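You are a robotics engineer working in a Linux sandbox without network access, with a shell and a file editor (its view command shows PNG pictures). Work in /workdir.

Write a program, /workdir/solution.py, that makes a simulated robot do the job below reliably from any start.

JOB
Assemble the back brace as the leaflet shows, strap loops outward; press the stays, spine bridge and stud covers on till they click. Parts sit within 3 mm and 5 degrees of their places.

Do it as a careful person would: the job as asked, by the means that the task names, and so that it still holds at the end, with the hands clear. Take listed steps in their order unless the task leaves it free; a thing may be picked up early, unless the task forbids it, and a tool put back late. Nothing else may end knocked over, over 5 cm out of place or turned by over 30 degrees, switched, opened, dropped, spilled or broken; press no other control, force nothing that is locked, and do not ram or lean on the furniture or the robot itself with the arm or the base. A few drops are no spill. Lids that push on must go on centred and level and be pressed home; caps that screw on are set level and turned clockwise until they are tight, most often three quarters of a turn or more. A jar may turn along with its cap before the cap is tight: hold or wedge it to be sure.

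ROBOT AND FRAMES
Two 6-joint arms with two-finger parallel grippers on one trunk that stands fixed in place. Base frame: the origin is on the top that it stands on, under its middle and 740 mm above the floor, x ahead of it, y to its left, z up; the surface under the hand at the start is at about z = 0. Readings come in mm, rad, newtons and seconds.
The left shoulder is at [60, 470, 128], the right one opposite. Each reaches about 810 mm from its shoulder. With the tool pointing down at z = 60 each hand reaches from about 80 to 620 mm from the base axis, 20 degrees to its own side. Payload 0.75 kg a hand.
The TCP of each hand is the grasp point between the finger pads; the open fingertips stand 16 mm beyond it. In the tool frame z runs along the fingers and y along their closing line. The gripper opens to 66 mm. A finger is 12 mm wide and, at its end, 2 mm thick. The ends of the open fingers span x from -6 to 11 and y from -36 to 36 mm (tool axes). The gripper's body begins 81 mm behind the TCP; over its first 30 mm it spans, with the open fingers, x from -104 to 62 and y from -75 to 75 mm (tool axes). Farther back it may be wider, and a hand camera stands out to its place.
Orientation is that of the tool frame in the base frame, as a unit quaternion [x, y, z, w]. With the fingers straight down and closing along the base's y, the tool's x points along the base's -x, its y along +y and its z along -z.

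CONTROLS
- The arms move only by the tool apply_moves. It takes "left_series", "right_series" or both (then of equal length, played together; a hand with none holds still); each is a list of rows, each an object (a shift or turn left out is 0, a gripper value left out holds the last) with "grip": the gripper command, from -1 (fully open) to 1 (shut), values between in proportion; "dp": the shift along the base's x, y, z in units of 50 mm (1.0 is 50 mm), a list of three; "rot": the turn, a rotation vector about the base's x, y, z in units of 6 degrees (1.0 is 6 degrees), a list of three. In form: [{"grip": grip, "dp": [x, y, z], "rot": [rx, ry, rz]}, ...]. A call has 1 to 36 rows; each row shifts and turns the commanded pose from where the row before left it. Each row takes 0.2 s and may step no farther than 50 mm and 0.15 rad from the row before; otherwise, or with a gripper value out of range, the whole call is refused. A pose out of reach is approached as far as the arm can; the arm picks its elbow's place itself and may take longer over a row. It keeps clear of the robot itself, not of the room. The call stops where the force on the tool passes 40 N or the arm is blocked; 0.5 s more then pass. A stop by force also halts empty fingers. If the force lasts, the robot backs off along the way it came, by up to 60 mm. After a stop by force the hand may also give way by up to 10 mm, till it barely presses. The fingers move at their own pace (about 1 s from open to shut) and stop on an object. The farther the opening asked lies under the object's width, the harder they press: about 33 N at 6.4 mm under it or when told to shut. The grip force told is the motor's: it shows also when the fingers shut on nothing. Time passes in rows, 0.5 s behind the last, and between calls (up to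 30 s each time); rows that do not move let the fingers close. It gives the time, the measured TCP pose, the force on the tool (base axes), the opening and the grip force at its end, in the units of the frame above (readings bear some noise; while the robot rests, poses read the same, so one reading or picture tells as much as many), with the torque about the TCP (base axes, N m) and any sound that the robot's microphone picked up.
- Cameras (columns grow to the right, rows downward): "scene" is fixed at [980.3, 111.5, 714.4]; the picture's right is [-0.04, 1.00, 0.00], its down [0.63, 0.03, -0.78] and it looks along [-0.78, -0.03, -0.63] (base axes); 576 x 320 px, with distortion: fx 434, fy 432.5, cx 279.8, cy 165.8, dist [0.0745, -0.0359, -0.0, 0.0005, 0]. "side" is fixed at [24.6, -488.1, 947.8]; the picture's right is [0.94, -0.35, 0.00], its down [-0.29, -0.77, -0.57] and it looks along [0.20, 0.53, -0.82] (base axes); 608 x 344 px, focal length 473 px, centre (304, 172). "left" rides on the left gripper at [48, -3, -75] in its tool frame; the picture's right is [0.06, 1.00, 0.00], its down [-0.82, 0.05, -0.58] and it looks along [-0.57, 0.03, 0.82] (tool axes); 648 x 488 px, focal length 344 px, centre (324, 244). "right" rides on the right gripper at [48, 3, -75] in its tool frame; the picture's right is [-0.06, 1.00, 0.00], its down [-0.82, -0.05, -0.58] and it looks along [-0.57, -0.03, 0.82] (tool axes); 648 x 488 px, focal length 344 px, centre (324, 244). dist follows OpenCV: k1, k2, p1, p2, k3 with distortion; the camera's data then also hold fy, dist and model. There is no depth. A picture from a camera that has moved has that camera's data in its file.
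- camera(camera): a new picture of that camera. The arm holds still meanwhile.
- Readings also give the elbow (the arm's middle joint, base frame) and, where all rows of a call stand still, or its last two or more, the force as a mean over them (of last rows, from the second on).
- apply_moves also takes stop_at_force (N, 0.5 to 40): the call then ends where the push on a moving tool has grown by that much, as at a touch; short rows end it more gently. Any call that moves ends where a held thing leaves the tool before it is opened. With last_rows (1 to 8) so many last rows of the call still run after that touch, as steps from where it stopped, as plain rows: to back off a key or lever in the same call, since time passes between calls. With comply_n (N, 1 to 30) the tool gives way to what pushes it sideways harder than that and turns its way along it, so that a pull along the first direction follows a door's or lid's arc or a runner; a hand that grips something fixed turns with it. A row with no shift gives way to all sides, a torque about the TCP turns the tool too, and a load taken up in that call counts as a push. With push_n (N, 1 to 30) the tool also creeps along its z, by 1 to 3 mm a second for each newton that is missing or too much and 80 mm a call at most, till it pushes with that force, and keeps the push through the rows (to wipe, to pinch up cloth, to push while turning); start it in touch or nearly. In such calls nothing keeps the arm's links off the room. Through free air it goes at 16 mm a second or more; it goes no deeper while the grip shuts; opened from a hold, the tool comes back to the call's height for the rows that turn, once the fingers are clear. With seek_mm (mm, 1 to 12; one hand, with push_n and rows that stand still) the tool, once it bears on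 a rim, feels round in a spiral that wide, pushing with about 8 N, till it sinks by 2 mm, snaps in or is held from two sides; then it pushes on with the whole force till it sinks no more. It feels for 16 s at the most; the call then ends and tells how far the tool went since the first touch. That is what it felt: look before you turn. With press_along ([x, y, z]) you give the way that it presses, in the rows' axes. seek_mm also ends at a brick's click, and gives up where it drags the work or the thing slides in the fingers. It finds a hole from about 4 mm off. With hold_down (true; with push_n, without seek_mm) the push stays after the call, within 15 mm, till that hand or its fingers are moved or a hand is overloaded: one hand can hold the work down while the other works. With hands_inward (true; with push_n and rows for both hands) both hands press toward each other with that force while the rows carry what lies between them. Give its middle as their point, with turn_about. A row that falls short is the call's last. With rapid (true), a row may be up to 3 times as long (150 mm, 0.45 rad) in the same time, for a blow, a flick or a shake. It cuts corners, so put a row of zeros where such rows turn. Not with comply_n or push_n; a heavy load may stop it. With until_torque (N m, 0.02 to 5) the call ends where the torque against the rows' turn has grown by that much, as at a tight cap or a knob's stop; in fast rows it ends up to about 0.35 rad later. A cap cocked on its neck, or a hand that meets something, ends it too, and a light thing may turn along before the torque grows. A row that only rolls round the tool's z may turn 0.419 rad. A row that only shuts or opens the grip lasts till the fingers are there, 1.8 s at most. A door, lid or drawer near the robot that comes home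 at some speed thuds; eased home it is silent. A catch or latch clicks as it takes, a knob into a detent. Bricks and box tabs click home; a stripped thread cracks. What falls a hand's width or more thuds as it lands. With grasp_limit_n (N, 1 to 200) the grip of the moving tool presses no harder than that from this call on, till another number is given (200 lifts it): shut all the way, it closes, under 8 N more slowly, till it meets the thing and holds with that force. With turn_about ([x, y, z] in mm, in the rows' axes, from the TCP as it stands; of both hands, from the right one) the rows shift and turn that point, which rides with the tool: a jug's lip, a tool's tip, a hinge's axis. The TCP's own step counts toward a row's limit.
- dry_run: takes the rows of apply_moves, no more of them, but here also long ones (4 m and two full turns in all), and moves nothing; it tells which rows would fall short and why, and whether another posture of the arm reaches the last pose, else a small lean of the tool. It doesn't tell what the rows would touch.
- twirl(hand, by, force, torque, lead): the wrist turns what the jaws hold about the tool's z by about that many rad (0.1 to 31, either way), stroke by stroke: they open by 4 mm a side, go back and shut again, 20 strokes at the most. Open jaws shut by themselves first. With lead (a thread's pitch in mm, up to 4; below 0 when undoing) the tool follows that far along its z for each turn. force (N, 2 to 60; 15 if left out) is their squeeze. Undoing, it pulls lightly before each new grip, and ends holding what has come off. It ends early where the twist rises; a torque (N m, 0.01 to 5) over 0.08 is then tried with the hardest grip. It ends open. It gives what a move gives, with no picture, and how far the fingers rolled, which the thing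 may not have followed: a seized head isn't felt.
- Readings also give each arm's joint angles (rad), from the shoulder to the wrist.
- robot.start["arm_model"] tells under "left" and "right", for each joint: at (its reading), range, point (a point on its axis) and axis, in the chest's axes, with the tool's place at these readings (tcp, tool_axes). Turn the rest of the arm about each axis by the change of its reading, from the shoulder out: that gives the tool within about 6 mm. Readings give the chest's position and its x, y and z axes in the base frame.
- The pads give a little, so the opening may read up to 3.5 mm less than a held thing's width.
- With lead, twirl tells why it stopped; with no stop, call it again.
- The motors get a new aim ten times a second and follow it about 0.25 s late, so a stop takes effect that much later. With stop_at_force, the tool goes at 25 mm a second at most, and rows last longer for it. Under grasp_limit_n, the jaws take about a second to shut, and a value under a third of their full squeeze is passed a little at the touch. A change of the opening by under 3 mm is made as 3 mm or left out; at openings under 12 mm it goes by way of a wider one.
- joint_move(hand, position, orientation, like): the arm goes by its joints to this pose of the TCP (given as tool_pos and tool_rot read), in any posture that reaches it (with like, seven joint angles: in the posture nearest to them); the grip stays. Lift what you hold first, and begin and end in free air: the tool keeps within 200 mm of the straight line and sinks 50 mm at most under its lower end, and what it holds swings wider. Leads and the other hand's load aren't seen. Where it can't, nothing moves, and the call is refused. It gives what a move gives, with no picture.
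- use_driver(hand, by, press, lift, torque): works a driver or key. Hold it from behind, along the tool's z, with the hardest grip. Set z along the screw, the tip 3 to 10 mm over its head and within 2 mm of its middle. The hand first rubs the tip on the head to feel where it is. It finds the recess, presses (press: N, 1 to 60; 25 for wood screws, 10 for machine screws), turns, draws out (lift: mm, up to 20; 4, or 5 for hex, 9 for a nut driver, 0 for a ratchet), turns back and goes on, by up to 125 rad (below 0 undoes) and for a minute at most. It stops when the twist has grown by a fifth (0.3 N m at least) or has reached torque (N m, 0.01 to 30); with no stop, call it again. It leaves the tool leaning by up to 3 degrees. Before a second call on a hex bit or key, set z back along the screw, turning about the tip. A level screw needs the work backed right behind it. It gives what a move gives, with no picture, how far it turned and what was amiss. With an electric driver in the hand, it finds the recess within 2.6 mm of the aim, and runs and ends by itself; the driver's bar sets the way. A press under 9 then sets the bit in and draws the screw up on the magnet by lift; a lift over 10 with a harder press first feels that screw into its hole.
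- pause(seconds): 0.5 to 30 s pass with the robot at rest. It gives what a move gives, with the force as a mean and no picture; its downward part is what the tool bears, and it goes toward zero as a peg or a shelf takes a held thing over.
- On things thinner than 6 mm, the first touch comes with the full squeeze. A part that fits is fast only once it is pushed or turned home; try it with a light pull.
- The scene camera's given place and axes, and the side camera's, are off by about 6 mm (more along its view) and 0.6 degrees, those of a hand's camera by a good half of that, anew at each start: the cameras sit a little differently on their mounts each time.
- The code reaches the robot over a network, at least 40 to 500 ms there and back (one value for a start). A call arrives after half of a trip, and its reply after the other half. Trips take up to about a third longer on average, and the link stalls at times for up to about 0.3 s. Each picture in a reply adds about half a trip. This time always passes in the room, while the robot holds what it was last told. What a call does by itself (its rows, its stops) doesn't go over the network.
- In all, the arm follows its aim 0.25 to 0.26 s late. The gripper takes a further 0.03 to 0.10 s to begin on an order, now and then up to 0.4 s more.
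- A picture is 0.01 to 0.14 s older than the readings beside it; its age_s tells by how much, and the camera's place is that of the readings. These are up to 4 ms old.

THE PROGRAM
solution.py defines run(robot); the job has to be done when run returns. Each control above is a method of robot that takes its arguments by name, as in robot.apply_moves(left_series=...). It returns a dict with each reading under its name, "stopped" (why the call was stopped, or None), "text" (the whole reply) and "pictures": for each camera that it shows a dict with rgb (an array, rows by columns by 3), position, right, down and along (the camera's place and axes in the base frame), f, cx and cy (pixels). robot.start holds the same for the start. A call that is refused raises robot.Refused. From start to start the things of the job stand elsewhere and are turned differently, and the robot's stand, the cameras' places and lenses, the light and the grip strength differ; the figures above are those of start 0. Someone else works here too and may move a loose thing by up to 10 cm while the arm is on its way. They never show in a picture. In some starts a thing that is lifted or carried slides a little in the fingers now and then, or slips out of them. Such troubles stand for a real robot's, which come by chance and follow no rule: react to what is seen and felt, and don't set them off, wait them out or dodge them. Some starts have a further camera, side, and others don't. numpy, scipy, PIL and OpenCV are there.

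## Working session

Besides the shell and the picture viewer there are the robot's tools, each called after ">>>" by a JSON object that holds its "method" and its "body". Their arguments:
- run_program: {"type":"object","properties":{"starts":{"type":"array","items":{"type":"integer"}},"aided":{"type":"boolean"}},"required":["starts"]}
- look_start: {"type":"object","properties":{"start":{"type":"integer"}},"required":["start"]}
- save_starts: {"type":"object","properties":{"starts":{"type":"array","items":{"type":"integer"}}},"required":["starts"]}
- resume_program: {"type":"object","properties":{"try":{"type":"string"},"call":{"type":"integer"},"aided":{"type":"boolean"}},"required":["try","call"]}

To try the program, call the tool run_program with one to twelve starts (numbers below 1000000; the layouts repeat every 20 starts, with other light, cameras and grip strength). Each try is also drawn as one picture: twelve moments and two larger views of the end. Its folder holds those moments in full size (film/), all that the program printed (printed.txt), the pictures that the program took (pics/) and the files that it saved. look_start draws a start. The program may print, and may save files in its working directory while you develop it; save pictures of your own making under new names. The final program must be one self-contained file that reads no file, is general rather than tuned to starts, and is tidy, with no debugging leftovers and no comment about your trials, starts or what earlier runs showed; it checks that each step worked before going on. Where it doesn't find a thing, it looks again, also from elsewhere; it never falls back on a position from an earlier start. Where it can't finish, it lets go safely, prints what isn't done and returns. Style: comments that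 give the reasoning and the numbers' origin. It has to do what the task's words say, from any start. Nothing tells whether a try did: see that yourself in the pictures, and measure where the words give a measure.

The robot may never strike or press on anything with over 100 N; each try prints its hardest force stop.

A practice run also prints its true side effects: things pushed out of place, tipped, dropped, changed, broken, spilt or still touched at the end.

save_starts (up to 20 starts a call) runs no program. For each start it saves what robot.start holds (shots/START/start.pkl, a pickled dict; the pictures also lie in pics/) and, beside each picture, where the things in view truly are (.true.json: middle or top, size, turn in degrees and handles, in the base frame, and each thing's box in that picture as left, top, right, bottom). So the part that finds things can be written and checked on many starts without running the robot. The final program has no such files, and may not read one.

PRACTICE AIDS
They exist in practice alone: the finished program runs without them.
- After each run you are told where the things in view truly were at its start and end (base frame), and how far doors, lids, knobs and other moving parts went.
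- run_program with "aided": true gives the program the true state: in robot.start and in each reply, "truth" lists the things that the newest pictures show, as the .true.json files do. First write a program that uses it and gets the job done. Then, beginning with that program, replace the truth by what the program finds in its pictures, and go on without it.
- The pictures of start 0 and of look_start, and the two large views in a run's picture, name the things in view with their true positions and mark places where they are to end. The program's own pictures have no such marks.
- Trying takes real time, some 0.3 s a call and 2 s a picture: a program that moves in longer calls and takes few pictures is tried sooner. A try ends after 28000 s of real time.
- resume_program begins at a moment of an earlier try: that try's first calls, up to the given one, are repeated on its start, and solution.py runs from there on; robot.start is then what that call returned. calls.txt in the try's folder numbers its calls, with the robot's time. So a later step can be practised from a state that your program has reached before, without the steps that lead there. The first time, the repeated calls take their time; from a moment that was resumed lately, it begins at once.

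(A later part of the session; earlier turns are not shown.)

```bash
cd /workdir; wc -l src/*.py dev/*.py; ls runs | tail -20
```

```text
    79 src/a_math.py
   106 src/b_shape.py
   167 src/c_parts.py
   198 src/d_view.py
    38 src/e_fingers.py
   351 src/f_arm.py
   109 src/g_room.py
   193 src/h_find.py
   138 src/i_plan.py
   396 src/j_job.py
    40 dev/ba.py
    40 dev/ba2.py
    49 dev/ba3.py
    15 dev/close.py
    28 dev/cloud.py
    54 dev/core.py
     6 dev/ed.py
    20 dev/exp.py
    54 dev/exp_survey.py
    59 dev/fitfinger.py
    34 dev/geo.py
    44 dev/harness.py
    40 dev/kfit.py
    29 dev/kin.py
    47 dev/models.py
    19 dev/plot.py
    35 dev/pnp0.py
    58 dev/rec.py
    11 dev/replay.py
    16 dev/tfind.py
    13 dev/tpanel.py
    35 dev/tplan.py
    13 dev/truth.py
  2534 total
010_start0
011_start0
012_start3
013_start0
014_start0
015_start0
015_start12
015_start13
015_start6
016_start0
017_start0
018_start0
019_start0
020_start0
021_start0
022_start0
023_start1
023_start10
023_start3
023_start5
```

```bash
cd /workdir; cat src/a_math.py src/b_shape.py src/c_parts.py
```

```text
import itertools

import cv2
import numpy as np
from scipy.optimize import linprog
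from scipy.spatial import ConvexHull
from scipy.spatial.transform import Rotation

# ----------------------------------------------------------------------------------------------
# Poses.  Lengths are in mm and angles in rad; a pose is a 4 x 4 matrix.
# ----------------------------------------------------------------------------------------------

X, Y, Z = np.eye(3)
DEG = np.pi / 180


def unit(v):
    v = np.asarray(v, float)
    return v / np.maximum(np.linalg.norm(v, axis=-1, keepdims=True), 1e-12)


def wrap(angle, period=2 * np.pi):
    return (angle + period / 2) % period - period / 2


def rot(vector):
    return cv2.Rodrigues(np.asarray(vector, float))[0]


def rotvec(matrix):
    return Rotation.from_matrix(matrix).as_rotvec()


def pose(position=(0, 0, 0), axes=None):
    T = np.eye(4)
    T[:3, 3] = position
    if axes is not None:
        T[:3, :3] = axes
    return T


def level(x, y, z, yaw=0.0):
    return pose((x, y, z), rot(Z * yaw))


def inv(T):
    return pose(-T[:3, :3].T @ T[:3, 3], T[:3, :3].T)


def apply(T, points):
    return np.asarray(points, float) @ T[:3, :3].T + T[:3, 3]


def nudged(T, step):
    """T shifted by step[:3] and turned about its own origin by step[3:], in the outer axes."""
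    return pose(T[:3, 3] + step[:3], rot(step[3:]) @ T[:3, :3])


def gap(T, start):
    """The step for which nudged(start, step) is T."""
    return np.r_[T[:3, 3] - start[:3, 3], rotvec(T[:3, :3] @ start[:3, :3].T)]


def raised(T, height):
    return pose(T[:3, 3] + Z * height, T[:3, :3])


def yaw_of(T):
    return np.arctan2(T[1, 0], T[0, 0])


def tilt_of(T):
    return np.arccos(np.clip(T[2, 2], -1, 1))


def spread(*sigmas):
    """Covariance of a step from three standard deviations in mm and three in degrees."""
    return np.diag((np.array(sigmas, float) * [1, 1, 1, DEG, DEG, DEG]) ** 2)


# ----------------------------------------------------------------------------------------------
# Shapes: edges to match against pictures, and convex solids that hide what lies behind them.
# ----------------------------------------------------------------------------------------------

# An edge is sought where a mix of red, green and blue falls from its inside to its outside.
# EITHER stands for a change of brightness in either direction.
UNSEEN, BRIGHT, DARK, PURPLE, ORANGE, WHITE, GREY, EITHER = range(-1, 7)
MIXES = np.array([[0.33, 0.34, 0.33], [-0.33, -0.34, -0.33], [0.35, -1.0, 0.55],
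                  [1.0, -0.6, -0.5], [0.0, 0.2, 0.8], [-0.9, 0.0, 0.9], [0.33, 0.34, 0.33]], np.float32)
EDGE_PITCH = 1.5  # mm between the points taken along an edge


def circle(radius, x=0.0, y=0.0, corners=24):
    angles = np.arange(corners) * 2 * np.pi / corners
    radius = radius / np.cos(np.pi / corners)  # puts the middles of the sides on the circle
    return np.c_[x + radius * np.cos(angles), y + radius * np.sin(angles)]


def rectangle(x0, x1, y0, y1):
    return np.array([[x0, y0], [x1, y0], [x1, y1], [x0, y1]], float)


def rounded(corners, radii, steps=4):
    """A convex outline with its corners rounded."""
    corners = np.asarray(corners, float)
    points = []
    for i, radius in enumerate(radii):
        a, b = unit(corners[i - 1] - corners[i]), unit(corners[(i + 1) % len(radii)] - corners[i])
        if not radius:
            points.append(corners[i])
            continue
        centre = corners[i] + unit(a + b) * radius / np.sin(np.arccos(a @ b) / 2)
        first = np.arctan2(a[0], -a[1])
        for angle in first + np.linspace(0, np.pi - np.arccos(a @ b), steps + 1):
            points.append(centre + radius * np.array([np.cos(angle), np.sin(angle)]))
    return np.array(points)


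class Shape:
    """Outlines run anticlockwise seen from above; z = 0 is the underside."""

    def __init__(self):
        self.rows = []
        self.solids = []
        self.corners = []

    def edge(self, a, b, face, other, outward, mix, crease=UNSEEN):
        """An edge between two faces.  It shows as part of the contour where just one of them faces
        the camera, and where both do only if a mix for such a crease is given."""
        count = max(1, int(np.linalg.norm(b - a) / EDGE_PITCH + 0.37))
        share = (np.arange(count) + 0.5)[:, None] / count
        rest = np.r_[unit(b - a), face, other, outward, mix, crease]
        self.rows.append(np.c_[a + share * (b - a), np.tile(rest, (count, 1))])

    def solid(self, points):
        planes = ConvexHull(points).equations
        self.solids.append(planes[np.unique(planes.round(3), axis=0, return_index=True)[1]])
        self.corners.append(np.asarray(points, float))

    def loft(self, rings, mix, crease=UNSEEN, upright=True, foot=True):
        """A solid through rings of (height, outline), from the bottom up.  upright and foot tell
        whether the edges between the rings, and those of the lowest ring, can be seen."""
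        rings = [np.c_[outline, np.full(len(outline), z)] for z, outline in rings]
        self.solid(np.vstack(rings))
        if mix is None:
            return
        count = len(rings[0])
        along = np.roll(rings[0], -1, 0) - rings[0]
        outward = unit(np.cross(along, Z))
        sides = [unit(np.cross(along, high - low)) for low, high in zip(rings, rings[1:])]
        faces = [np.tile(-Z, (count, 1))] + sides + [np.tile(Z, (count, 1))]
        for k, ring in enumerate(rings):
            for i in range(count):
                if foot or k:
                    self.edge(ring[i], ring[(i + 1) % count], faces[k + 1][i], faces[k][i], outward[i],
                              mix, crease if k == len(sides) else UNSEEN)
                if upright and k < len(sides):
                    self.edge(ring[i], rings[k + 1][i], sides[k][i - 1], sides[k][i],
                              unit(outward[i - 1] + outward[i]), mix)

    def prism(self, outline, low, high, mix, **options):
        self.loft([(low, outline), (high, outline)], mix, **options)

    def rim(self, outline, z, mix, crease=None, hole=False):
        """The border of an upper face, or of a hole in one."""
        ring = np.c_[outline, np.full(len(outline), z)]
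        for a, b in zip(ring, np.roll(ring, -1, 0)):
            outward = unit(np.cross(b - a, Z)) * (-1 if hole else 1)
            self.edge(a, b, Z, outward, outward, mix, mix if crease is None else crease)

    def finish(self):
        """Drops the edges along which one solid merely joins another."""
        rows = np.vstack(self.rows)
        keep = np.ones(len(rows), bool)
        for planes in self.solids:
            here = (rows[:, :3] @ planes[:, :3].T + planes[:, 3]).max(1)
            beyond = ((rows[:, :3] + 0.3 * rows[:, 12:15]) @ planes[:, :3].T + planes[:, 3]).max(1)
            on_side = (np.abs(rows[:, :3] @ planes[:, :3].T + planes[:, 3])
                       + 9 * (np.abs(planes[:, 2]) > 0.9)).min(1) < 0.05
            keep &= ~((beyond < 0.01) & (on_side | (here < -0.05)))
        rows = rows[keep]
        self.point, self.along, self.face, self.other, self.outward = np.split(rows[:, :15], 5, 1)
        self.mix, self.crease = rows[:, 15:].astype(int).T
        return self


# ----------------------------------------------------------------------------------------------
# The kit.  Sizes were measured in close pictures of the hand cameras.  The world frame has its
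# origin on the table under the panel's post, with x along the spine toward the panel's longer end.
# ----------------------------------------------------------------------------------------------

BOARD_TOP, RAIL_TOP, PANEL_TOP = 9.0, 17.0, 13.0
BEVEL = 0.45  # by so much the edges that are seen lie inside the faces that touch
BOARD = rectangle(-195, 125, -392, 392)
STUD_X, STUD_Y, STUD_HEIGHT = 60.0, 90.0, 26.0
POST_HEIGHT, POCKET_HEIGHT = 17.0, 5.5
PIN_X, PIN_TOP = 31.0, 14.2
STAY_HEIGHT, CARRIER_HEIGHT, COVER_HEIGHT = 8.0, 5.0, 14.0
VENTS = np.array([[16.0 * i, y] for y in (-32, 32) for i in range(-3, 4)])
POCKETS = {168: 16.0, 128: 48.0}  # a stay's length, and how far off the spine it belongs


def mirrored(half, radii):
    return rounded(half + [(x, -y) for x, y in half[::-1]], radii + radii[::-1])


PANEL_OUTLINE = mirrored([(-98, -39.5), (-82, -112), (78, -112), (112.4, -33.7)], [30, 16, 16, 30])


def panel_shape():
    shape = Shape()
    shape.rim(PANEL_OUTLINE, PANEL_TOP - BEVEL, GREY, crease=BRIGHT)
    for x, y in VENTS:
        shape.rim(circle(2.83, x, y, 12), PANEL_TOP - BEVEL, WHITE, hole=True)
    for x, y in itertools.product((-STUD_X, STUD_X), (-STUD_Y, STUD_Y)):
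        shape.prism(circle(4, x, y, 12), PANEL_TOP, PANEL_TOP + STUD_HEIGHT, None)
    shape.prism(rectangle(-4, 4, -4, 4), PANEL_TOP, PANEL_TOP + POST_HEIGHT, None)
    return shape.finish()


def jig_shape():
    """What else a finger could land on: the board, its rails and stops, the panel and its pockets."""
    shape = Shape()
    shape.prism(BOARD, 0, BOARD_TOP, None)
    shape.prism(PANEL_OUTLINE, 0, PANEL_TOP, None)
    for side in (-1, 1):
        for x in (25 - 45, 25 + 45) if side > 0 else (25 - 58, 25 + 58):
            shape.prism(rectangle(x - 4, x + 4, side * 146, side * 380), 0, RAIL_TOP, None)
        shape.prism(rectangle(-175, -135, side * 34, side * 42), 0, RAIL_TOP, None)
        shape.prism(rectangle(7 + side * 105, 7 + side * 114, -25, 25), 0, PANEL_TOP + 1, None)
        for x in (-50, 45):
            shape.prism(rectangle(x - 13, x + 13, side * 112, side * 121), 0, PANEL_TOP + 1, None)
        for (length, y), end in itertools.product(POCKETS.items(), (-1, 1)):
            shape.prism(rectangle(end * (length / 2 - 14), end * (length / 2 + 3), side * y - 10, side * y + 10),
                        0, PANEL_TOP + POCKET_HEIGHT, None)
    return shape


def stay_shape(length):
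    """A white bar with its edges rounded by 1.8 mm; its lit top ends halfway round them."""
    shape = Shape()
    rings = [(0, 0)] + [(STAY_HEIGHT - 1.8 * (1 - np.sin(a)), 1.8 * (1 - np.cos(a))) for a in np.linspace(0, np.pi / 2, 4)]
    shape.loft([(z, rectangle(inset - length / 2, length / 2 - inset, inset - 7, 7 - inset)) for z, inset in rings],
               WHITE, upright=False, foot=False)
    shape.rim(rectangle(0.4 - length / 2, length / 2 - 0.4, -6.6, 6.6), STAY_HEIGHT - 0.6, UNSEEN, crease=BRIGHT)
    return shape.finish()


def bridge_shape():
    shape = Shape()
    shape.prism(mirrored([(-57.9, -11.9), (-4.2, -17.9), (4.2, -17.9), (57.9, -11.9)], [6, 0, 0, 6]),
                BEVEL, 9 - BEVEL, PURPLE)
    shape.rim(rectangle(-4.4, 4.4, -4.4, 4.4), 9 - BEVEL, BRIGHT, hole=True)
    return shape.finish()


def carrier_shape():
    """The strap loop is on the +y side."""
    shape, top = Shape(), CARRIER_HEIGHT - 0.3
    shape.prism(rectangle(-72.9, 72.9, -17.85, 17.85), BEVEL, top, DARK, crease=BRIGHT)
    shape.prism(rectangle(-26, 26, 28.05, 33.9), 1.05, 4.3, DARK)
    for end in (-1, 1):
        shape.rim(circle(4.5, end * STUD_X, 0, 16), top, EITHER, crease=BRIGHT, hole=True)
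        shape.prism(rectangle(*sorted((end * 26, end * 31.9)), 17.85, 33.9), 1.05, 4.3, DARK)
    for x in (-PIN_X, 0, PIN_X):
        shape.prism(circle(2.9, x, 0, 12), top, PIN_TOP - 1, None)
        shape.rim(circle(2.3, x, 0, 12), PIN_TOP - 0.1, BRIGHT)
    return shape.finish()


def pulley_shape():
    """Two thin flanges with the groove between them."""
    shape = Shape()
    for z in (0, 7.1):
        shape.prism(circle(11, corners=32), z, z + 0.8, ORANGE, upright=False)
    shape.prism(circle(8.5), 0.1, 7.8, None)
    shape.rim(circle(3.76, corners=16), 7.9, BRIGHT, hole=True)
    return shape.finish()


def cover_shape():
    """A roof over the pulleys between two blocks."""
    shape, top = Shape(), COVER_HEIGHT - BEVEL
    shape.prism(rectangle(-47, 47, -17.8, 17.8), 10.25, top, PURPLE)
    for end in (-1, 1):
        shape.prism(rectangle(*sorted((end * 47, end * 72.8)), -17.8, 17.8), BEVEL, top, PURPLE)
        shape.rim(circle(4.5, end * STUD_X, 0, 16), top, BRIGHT, hole=True)
    return shape.finish()


def cap_shape():
    shape = Shape()
    shape.loft([(z, circle(radius, corners=32)) for z, radius in ((0.2, 8.9), (9.1, 8.9), (11.25, 7))], DARK, crease=BRIGHT)
    return shape.finish()


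class Kind:
    """size: length, width and height of the plain body.  tint: its colour.  turns: how often it
    looks the same in a full turn (0 if round).  grips: where the fingers may take it, as x and
    the width there.  depths: how far above its underside the fingertips may be, the best first.
    entry: how far above its place it first meets pocket, post, stud or pin."""

    def __init__(self, name, shape, size, tint, turns, grips, depths, entry, clicks):
        self.name, self.shape, self.size, self.tint, self.turns = name, shape, size, tint, turns
        self.grips, self.depths, self.entry, self.clicks = grips, depths, entry, clicks

    def alike(self, T):
        """The poses in which it looks as it does at T."""
        count = self.turns or 24
        return [T @ level(0, 0, 0, 2 * np.pi * i / count) for i in range(count)]

    def misfit(self, T, place):
        """How far the worst corner of the underside lies beside and above where it belongs."""
        off = inv(place) @ T
        off = off @ level(0, 0, 0, wrap(yaw_of(off), 2 * np.pi / self.turns) - yaw_of(off) if self.turns else -yaw_of(off))
        corners = np.c_[rectangle(-0.5, 0.5, -0.5, 0.5) * self.size[:2], np.zeros(4)]
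        shifts = apply(off, corners) - corners
        return np.hypot(*shifts[:, :2].T).max(), shifts[:, 2].max()


def grips_along(offsets, width):
    return [(x, width) for offset in offsets for x in {offset, -offset}]


PANEL, JIG = panel_shape(), jig_shape()
LONG_STAY = Kind("long stay", stay_shape(168), (168, 14, 8), WHITE, 2, grips_along((0, 22, 36), 14), (2.5,), POCKET_HEIGHT, True)
SHORT_STAY = Kind("short stay", stay_shape(128), (128, 14, 8), WHITE, 2, grips_along((0, 15, 30), 14), (2.5,), POCKET_HEIGHT, True)
BRIDGE = Kind("spine bridge", bridge_shape(), (115, 31, 9), PURPLE, 2, [(0, 36)], (2.5,), POST_HEIGHT - STAY_HEIGHT, True)
CARRIER = Kind("pulley carrier", carrier_shape(), (146, 36, CARRIER_HEIGHT), DARK, 1, grips_along((42, 50), 36), (-1.0, 1.5), STUD_HEIGHT, False)
PULLEY = Kind("pulley", pulley_shape(), (22, 22, 8), ORANGE, 0, [(0, 22)], (2.0, 4.0), PIN_TOP - CARRIER_HEIGHT, False)
COVER = Kind("pulley cover", cover_shape(), (146, 36, COVER_HEIGHT), PURPLE, 2, grips_along((0, 25, 53), 36), (5.0, 8.5), STUD_HEIGHT - CARRIER_HEIGHT, False)
CAP = Kind("stud cover", cap_shape(), (18, 18, 11.5), DARK, 0, [(0, 18)], (3.0,), STUD_HEIGHT - CARRIER_HEIGHT - COVER_HEIGHT, True)

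# The leaflet's steps in their order.  Each part lies on the one before.  A carrier's loop points away from the spine.
SIDES = (1, -1)
STEPS = ([(LONG_STAY, level(0, side * POCKETS[168], PANEL_TOP)) for side in SIDES]
         + [(SHORT_STAY, level(0, side * POCKETS[128], PANEL_TOP)) for side in SIDES]
         + [(BRIDGE, level(0, 0, PANEL_TOP + STAY_HEIGHT, np.pi / 2))]
         + [(CARRIER, level(0, side * STUD_Y, PANEL_TOP, (1 - side) * np.pi / 2)) for side in SIDES]
         + [(PULLEY, level(x, side * STUD_Y, PANEL_TOP + CARRIER_HEIGHT)) for side in SIDES for x in (PIN_X, 0, -PIN_X)]
         + [(COVER, level(0, side * STUD_Y, PANEL_TOP + CARRIER_HEIGHT)) for side in SIDES]
         + [(CAP, level(x, side * STUD_Y, PANEL_TOP + CARRIER_HEIGHT + COVER_HEIGHT)) for side in SIDES for x in (STUD_X, -STUD_X)])


class Part:
    def __init__(self, kind, T):
        self.kind, self.pose = kind, T
        self.clicked = False

    @property
    def body(self):
        return self.kind.shape, self.pose
```

```bash
cd /workdir; cat src/d_view.py src/e_fingers.py
```

```text
# ----------------------------------------------------------------------------------------------
# Pictures: projecting shapes, and fitting their poses to the edges that are seen.
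# ----------------------------------------------------------------------------------------------

class View:
    """A picture of a hand camera with the camera's pose."""

    def __init__(self, picture, camera):
        self.rgb = picture["rgb"]
        self.smooth = cv2.GaussianBlur(self.rgb.astype(np.float32), (0, 0), 0.7)
        self.size = np.array(self.rgb.shape[1::-1])
        self.f = picture["f"]
        self.centre = np.array([picture["cx"], picture["cy"]]) - 0.5  # pixel centres are whole numbers
        self.camera = camera
        self.free = np.ones(self.rgb.shape[:2], bool)  # where the hand itself hides nothing

    def project(self, points, camera=None):
        local = apply(inv(self.camera if camera is None else camera), points)
        return local[..., :2] / np.maximum(local[..., 2:], 1.0) * self.f + self.centre

    def rays(self, pixels):
        flat = (np.asarray(pixels, float) - self.centre) / self.f
        return np.concatenate([flat, np.ones_like(flat[..., :1])], -1) @ self.camera[:3, :3].T

    def on_plane(self, pixels, z):
        rays = self.rays(pixels)
        return self.camera[:3, 3] + rays * (z - self.camera[2, 3]) / np.minimum(rays[..., 2:], -1e-3)

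    def shows(self, pixels, margin=3):
        inside = ((pixels > margin) & (pixels < self.size - 1 - margin)).all(-1)
        at = np.clip(np.rint(pixels), 0, self.size - 1).astype(int)
        return inside & self.free[at[..., 1], at[..., 0]]

    def colours(self, pixels):
        pixels = np.asarray(pixels, np.float32)
        flat = pixels.reshape(-1, pixels.shape[-2], 2)
        values = cv2.remap(self.smooth, flat, None, cv2.INTER_LINEAR, borderMode=cv2.BORDER_REPLICATE)
        return values.reshape(pixels.shape[:-1] + (3,))


def hidden(points, eye, shape, T, margin=0.0):
    """Which points lie behind the shape at pose T, taken wider by the margin."""
    points, eye = apply(inv(T), points), apply(inv(T), eye)
    result = np.zeros(len(points), bool)
    for planes in shape.solids:
        offset = planes[:, 3] - margin * np.hypot(planes[:, 0], planes[:, 1])
        first = planes[:, :3] @ eye + offset
        rate = (points - eye) @ planes[:, :3].T
        with np.errstate(divide="ignore", invalid="ignore"):
            crossing = -first / rate
        enter = np.where(rate < 0, crossing, 0).max(1)
        leave = np.where(rate >= 0, crossing, 1).min(1)
        result |= enter < np.minimum(leave, 1)
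    return result


class Edges:
    """The points on the edges of some bodies, (shape, pose) each, that a view should show."""

    def __init__(self, view, bodies, others=(), camera=None):
        camera = view.camera if camera is None else camera
        eye = camera[:3, 3]
        columns = []
        for number, (shape, T) in enumerate(bodies):
            sight = unit(apply(inv(T), eye) - shape.point)
            face, other = (sight * shape.face).sum(1), (sight * shape.other).sum(1)
            # A crease counts only where the face below it is seen broadly enough to tell the two apart.
            crease = (face > 0) & (other > np.where(shape.crease == shape.mix, 0, 0.2)) & (shape.crease != UNSEEN)
            index = np.flatnonzero(crease | ((face * other < 0) & (shape.mix != UNSEEN)))
            point = apply(T, shape.point[index])
            keep = view.shows(view.project(point, camera)) & ((point - eye) @ camera[:3, 2] > 20)
            index, point = index[keep], point[keep]
            along, outward = shape.along[index] @ T[:3, :3].T, shape.outward[index] @ T[:3, :3].T
            probe = point + 0.4 * outward + 0.3 * T[:3, 2]
            keep = ~hidden(probe, eye, shape, T)
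            for body in list(bodies[:number]) + list(bodies[number + 1:]) + list(others):
                if keep.any():
                    keep[keep] = ~hidden(probe[keep], eye, *body, margin=1.2)
            mix = np.where(crease[index], shape.crease[index], shape.mix[index])
            columns.append(np.c_[point, along, outward, mix, np.full(len(mix), number), index][keep])
        rows = np.vstack(columns)
        pixel = view.project(rows[:, :3], camera)
        tangent = view.project(rows[:, :3] + 0.1 * rows[:, 3:6], camera) - pixel
        normal = unit(tangent[:, ::-1] * [1, -1])
        aside = view.project(rows[:, :3] + 0.1 * rows[:, 6:9], camera) - pixel
        normal *= np.sign((normal * aside).sum(1))[:, None]
        # Points that crowd into the same few pixels would only repeat one another.
        cells = np.c_[np.floor(pixel / 3), np.rint(normal * 1.2), rows[:, 9]]
        keep = np.sort(np.unique(cells, axis=0, return_index=True)[1])
        self.point, self.pixel, self.normal = rows[keep, :3], pixel[keep], normal[keep]
        self.mix, self.body, self.index = rows[keep, 9:].astype(int).T

    def __len__(self):
        return len(self.point)

    def search(self, view, reach):
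        """How steeply each point's mix falls at each whole pixel within reach along its normal."""
        steps = np.arange(-reach - 1, reach + 2)
        line = self.pixel[:, None] + steps[:, None] * self.normal[:, None]
        tangent = (self.normal[:, ::-1] * [1, -1])[:, None]
        colours = sum(view.colours(line + side * tangent) for side in (-1.0, 0.0, 1.0)) / 3
        values = (colours * MIXES[self.mix][:, None]).sum(-1)
        slope = (values[:, :-2] - values[:, 2:]) / 2
        slope = np.where((self.mix == EITHER)[:, None], np.abs(slope), slope)
        self.steps = steps[1:-1]
        self.slope = np.where(view.shows(line[:, 1:-1], 0), slope, 0)
        # Peaks, placed between the pixels by a parabola.
        before, at, after = self.slope[:, :-2], self.slope[:, 1:-1], self.slope[:, 2:]
        peak = (at >= before) & (at > after) & (at > 1.5) & (before != 0) & (after != 0)
        self.peak_at = self.steps[1:-1] + 0.5 * (before - after) / np.minimum(before - 2 * at + after, -1e-6)
        self.peak_height = np.where(peak, at, 0)

    def match(self, shift, width):
        """The likeliest peak for each point if it is expected `shift` pixels out: miss and weight."""
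        miss = self.peak_at - shift[:, None]
        score = self.peak_height ** 0.7 * np.exp(-0.5 * (miss / (1.5 * width + 0.5)) ** 2)
        rows, best = np.arange(len(self)), score.argmax(1)
        height = self.peak_height[rows, best]
        miss = np.where(height > 0, miss[rows, best], 99.0)
        return miss, height ** 2 / (height ** 2 + 25) / (1 + (miss / width) ** 2) ** 2

    def rates(self, view, pivot, camera):
        """Pixels along the normals for each mm and rad of a step of the bodies about the pivot."""
        local = apply(inv(camera), self.point)
        depth = local[:, 2:]
        pull = np.c_[self.normal, -(self.normal * local[:, :2]).sum(1, keepdims=True) / depth] * view.f / depth
        pull = pull @ camera[:3, :3].T
        return np.c_[pull, np.cross(self.point - pivot, pull)]


class Fit:
    """The pose of a rigid group of bodies that suits both the views and what was known before.

    bodies are (shape, pose in the group); guess and covariance describe the group's pose."""

    NOISE = 0.7  # px; edges are found to 0.15 px, but neighbouring points share their errors

    def __init__(self, views, bodies, guess, covariance, others=()):
        self.pose, self.covariance = guess, covariance
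        self.count, self.seen, self.support, self.weakest = 0, 0, 0.0, 0.0
        self.prior = np.linalg.inv(covariance)
        step = np.zeros(6)
        for number, widths in enumerate(((4, 3, 2), (2, 1.3, 1), (1, 0.7, 0.6, 0.6))):
            placed = [(shape, self.pose @ T) for shape, T in bodies]
            sets = [(view, Edges(view, placed, others)) for view in views]
            sets = [(view, edges) for view, edges in sets if len(edges)]
            if not sets:
                return
            rates = [edges.rates(view, self.pose[:3, 3], view.camera) for view, edges in sets]
            doubt = np.sqrt(np.max([((J @ covariance) * J).sum(1).mean() for J in rates]))
            for view, edges in sets:
                edges.search(view, int(np.clip(3.5 * doubt + 4, 6, 60)) if number == 0 else 6)
            here = gap(self.pose, guess)
            step = self.scan(sets, rates, covariance) if number == 0 and doubt > 1 else np.zeros(6)
            for width in widths:
                matches = [edges.match(J @ step, width * min(1, doubt / 2 + 0.5) if width > 1 else width)
                           for (_, edges), J in zip(sets, rates)]
                miss, weight = (np.concatenate(column) for column in zip(*matches))
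                J = np.vstack(rates)
                scaled = J.T * weight / max(self.NOISE, width / 2) ** 2
                self.information = scaled @ J
                step = step + np.linalg.solve(self.information + self.prior, scaled @ miss - self.prior @ (here + step))
            self.pose = nudged(self.pose, step)
        self.covariance = np.linalg.inv(self.information + self.prior)
        self.sets, self.miss, self.weight = sets, miss, weight
        met = np.abs(miss) < 1.2
        self.count, self.seen, self.support = len(met), int(met.sum()), met.mean()
        # A bar's long sides say nothing of a shift along it, so the support is also taken for the
        # one direction in which it is least.
        self.weakest = np.linalg.eigvals(np.linalg.solve(J.T @ J + self.prior, J[met].T @ J[met] + self.prior)).real.min()

    @property
    def good(self):
        """Things that are there meet 0.75 to 1 of their edge points, chance meets up to 0.4."""
        return self.support > 0.5 and self.weakest > 0.25 and self.seen > 12

    def scan(self, sets, rates, covariance):
        """Tries steps all over the range of doubt, so that the fit starts at the right edges."""
        J = np.vstack(rates)
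        root = np.linalg.cholesky(covariance)
        _, gain, axes = np.linalg.svd(J @ root / np.sqrt(len(J)), full_matrices=False)
        basis = root @ axes.T  # one standard deviation each; they move the edges by `gain` pixels
        random = np.random.default_rng(0)
        best, radius = np.zeros((1, len(gain))), np.full(len(gain), 1.3)
        for blur in np.geomspace(max(1.2, gain[0] / 4), 1.2, 3):
            trials = np.repeat(best, 1500 // len(best), 0)
            trials = np.vstack([best, trials + random.normal(size=trials.shape) * radius])
            score = -0.004 * len(J) * (trials ** 2).sum(1)
            for (_, edges), rate in zip(sets, rates):
                near = np.exp(-0.5 * ((edges.steps[:, None, None] - edges.peak_at) / blur) ** 2)
                table = (near * edges.peak_height / (edges.peak_height + 8)).max(2)
                at = np.rint(trials @ (rate @ basis).T).astype(int) - edges.steps[0]
                score += table[np.clip(at, 0, len(table) - 1), np.arange(len(edges))].sum(1)
            best = trials[np.argsort(-score)[:10]]
            radius = np.minimum(radius * 0.7, blur / np.maximum(gain, 1e-6))
        return basis @ best[0]


# ----------------------------------------------------------------------------------------------
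# The fingers in the hand camera's picture.
# ----------------------------------------------------------------------------------------------

# A finger's contour as its camera sees it: tool x, distance outside half the opening, tool z.  It
# runs down the back of the finger, across the tip and up the pad (measured by the parallax between
# several openings; the tip is 16 mm beyond the TCP, as the robot's data say).
FINGER = np.array([[19.5, 26.2, -39.6], [8.55, 1.8, 16], [8.6, 0.05, 16], [-1.2, 0, 15.8], [-18, 4.6, -29.6]])
# The round root of the finger, which fills the sides of the picture when the jaws are nearly shut.
FINGER_ROOT = np.array([[29, 8, -49.3], [29, 60, -49.3], [10, 60, -62], [10, 8, -62]])
TIP = np.array([3.7, 0, 16])  # middle between the two fingertips, in the tool frame


def finger_points(points, opening, side):
    return (points + Y * opening / 2) * [1, side, 1]


def finger_shape(opening):
    shape = Shape()
    for side in (-1, 1):
        line = finger_points(FINGER, opening, side)
        for a, b, outward in zip(line, line[1:], (X, X, -side * Y, -side * Y)):
            shape.edge(a, b, -Z, Z, outward, DARK)
    return shape.finish()


def free_of_fingers(view, mount, opening):
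    """The pixels that the fingers leave free; mount is the camera's pose in the tool frame."""
    covered = np.zeros(view.free.shape, np.uint8)
    for side in (-1, 1):
        line = view.project(finger_points(FINGER, opening, side), mount)
        back, pad = (line[i] + 1500 * unit(line[i] - line[j]) for i, j in ((0, 1), (4, 3)))
        root = view.project(finger_points(FINGER_ROOT, opening, side), mount)
        for outline in (np.vstack([back, line, pad, [pad + [side * 2000, 0]]]), root):
            cv2.fillPoly(covered, [np.rint(outline).astype(np.int32)], 1)
    return cv2.dilate(covered, np.ones((7, 7), np.uint8)) == 0
```

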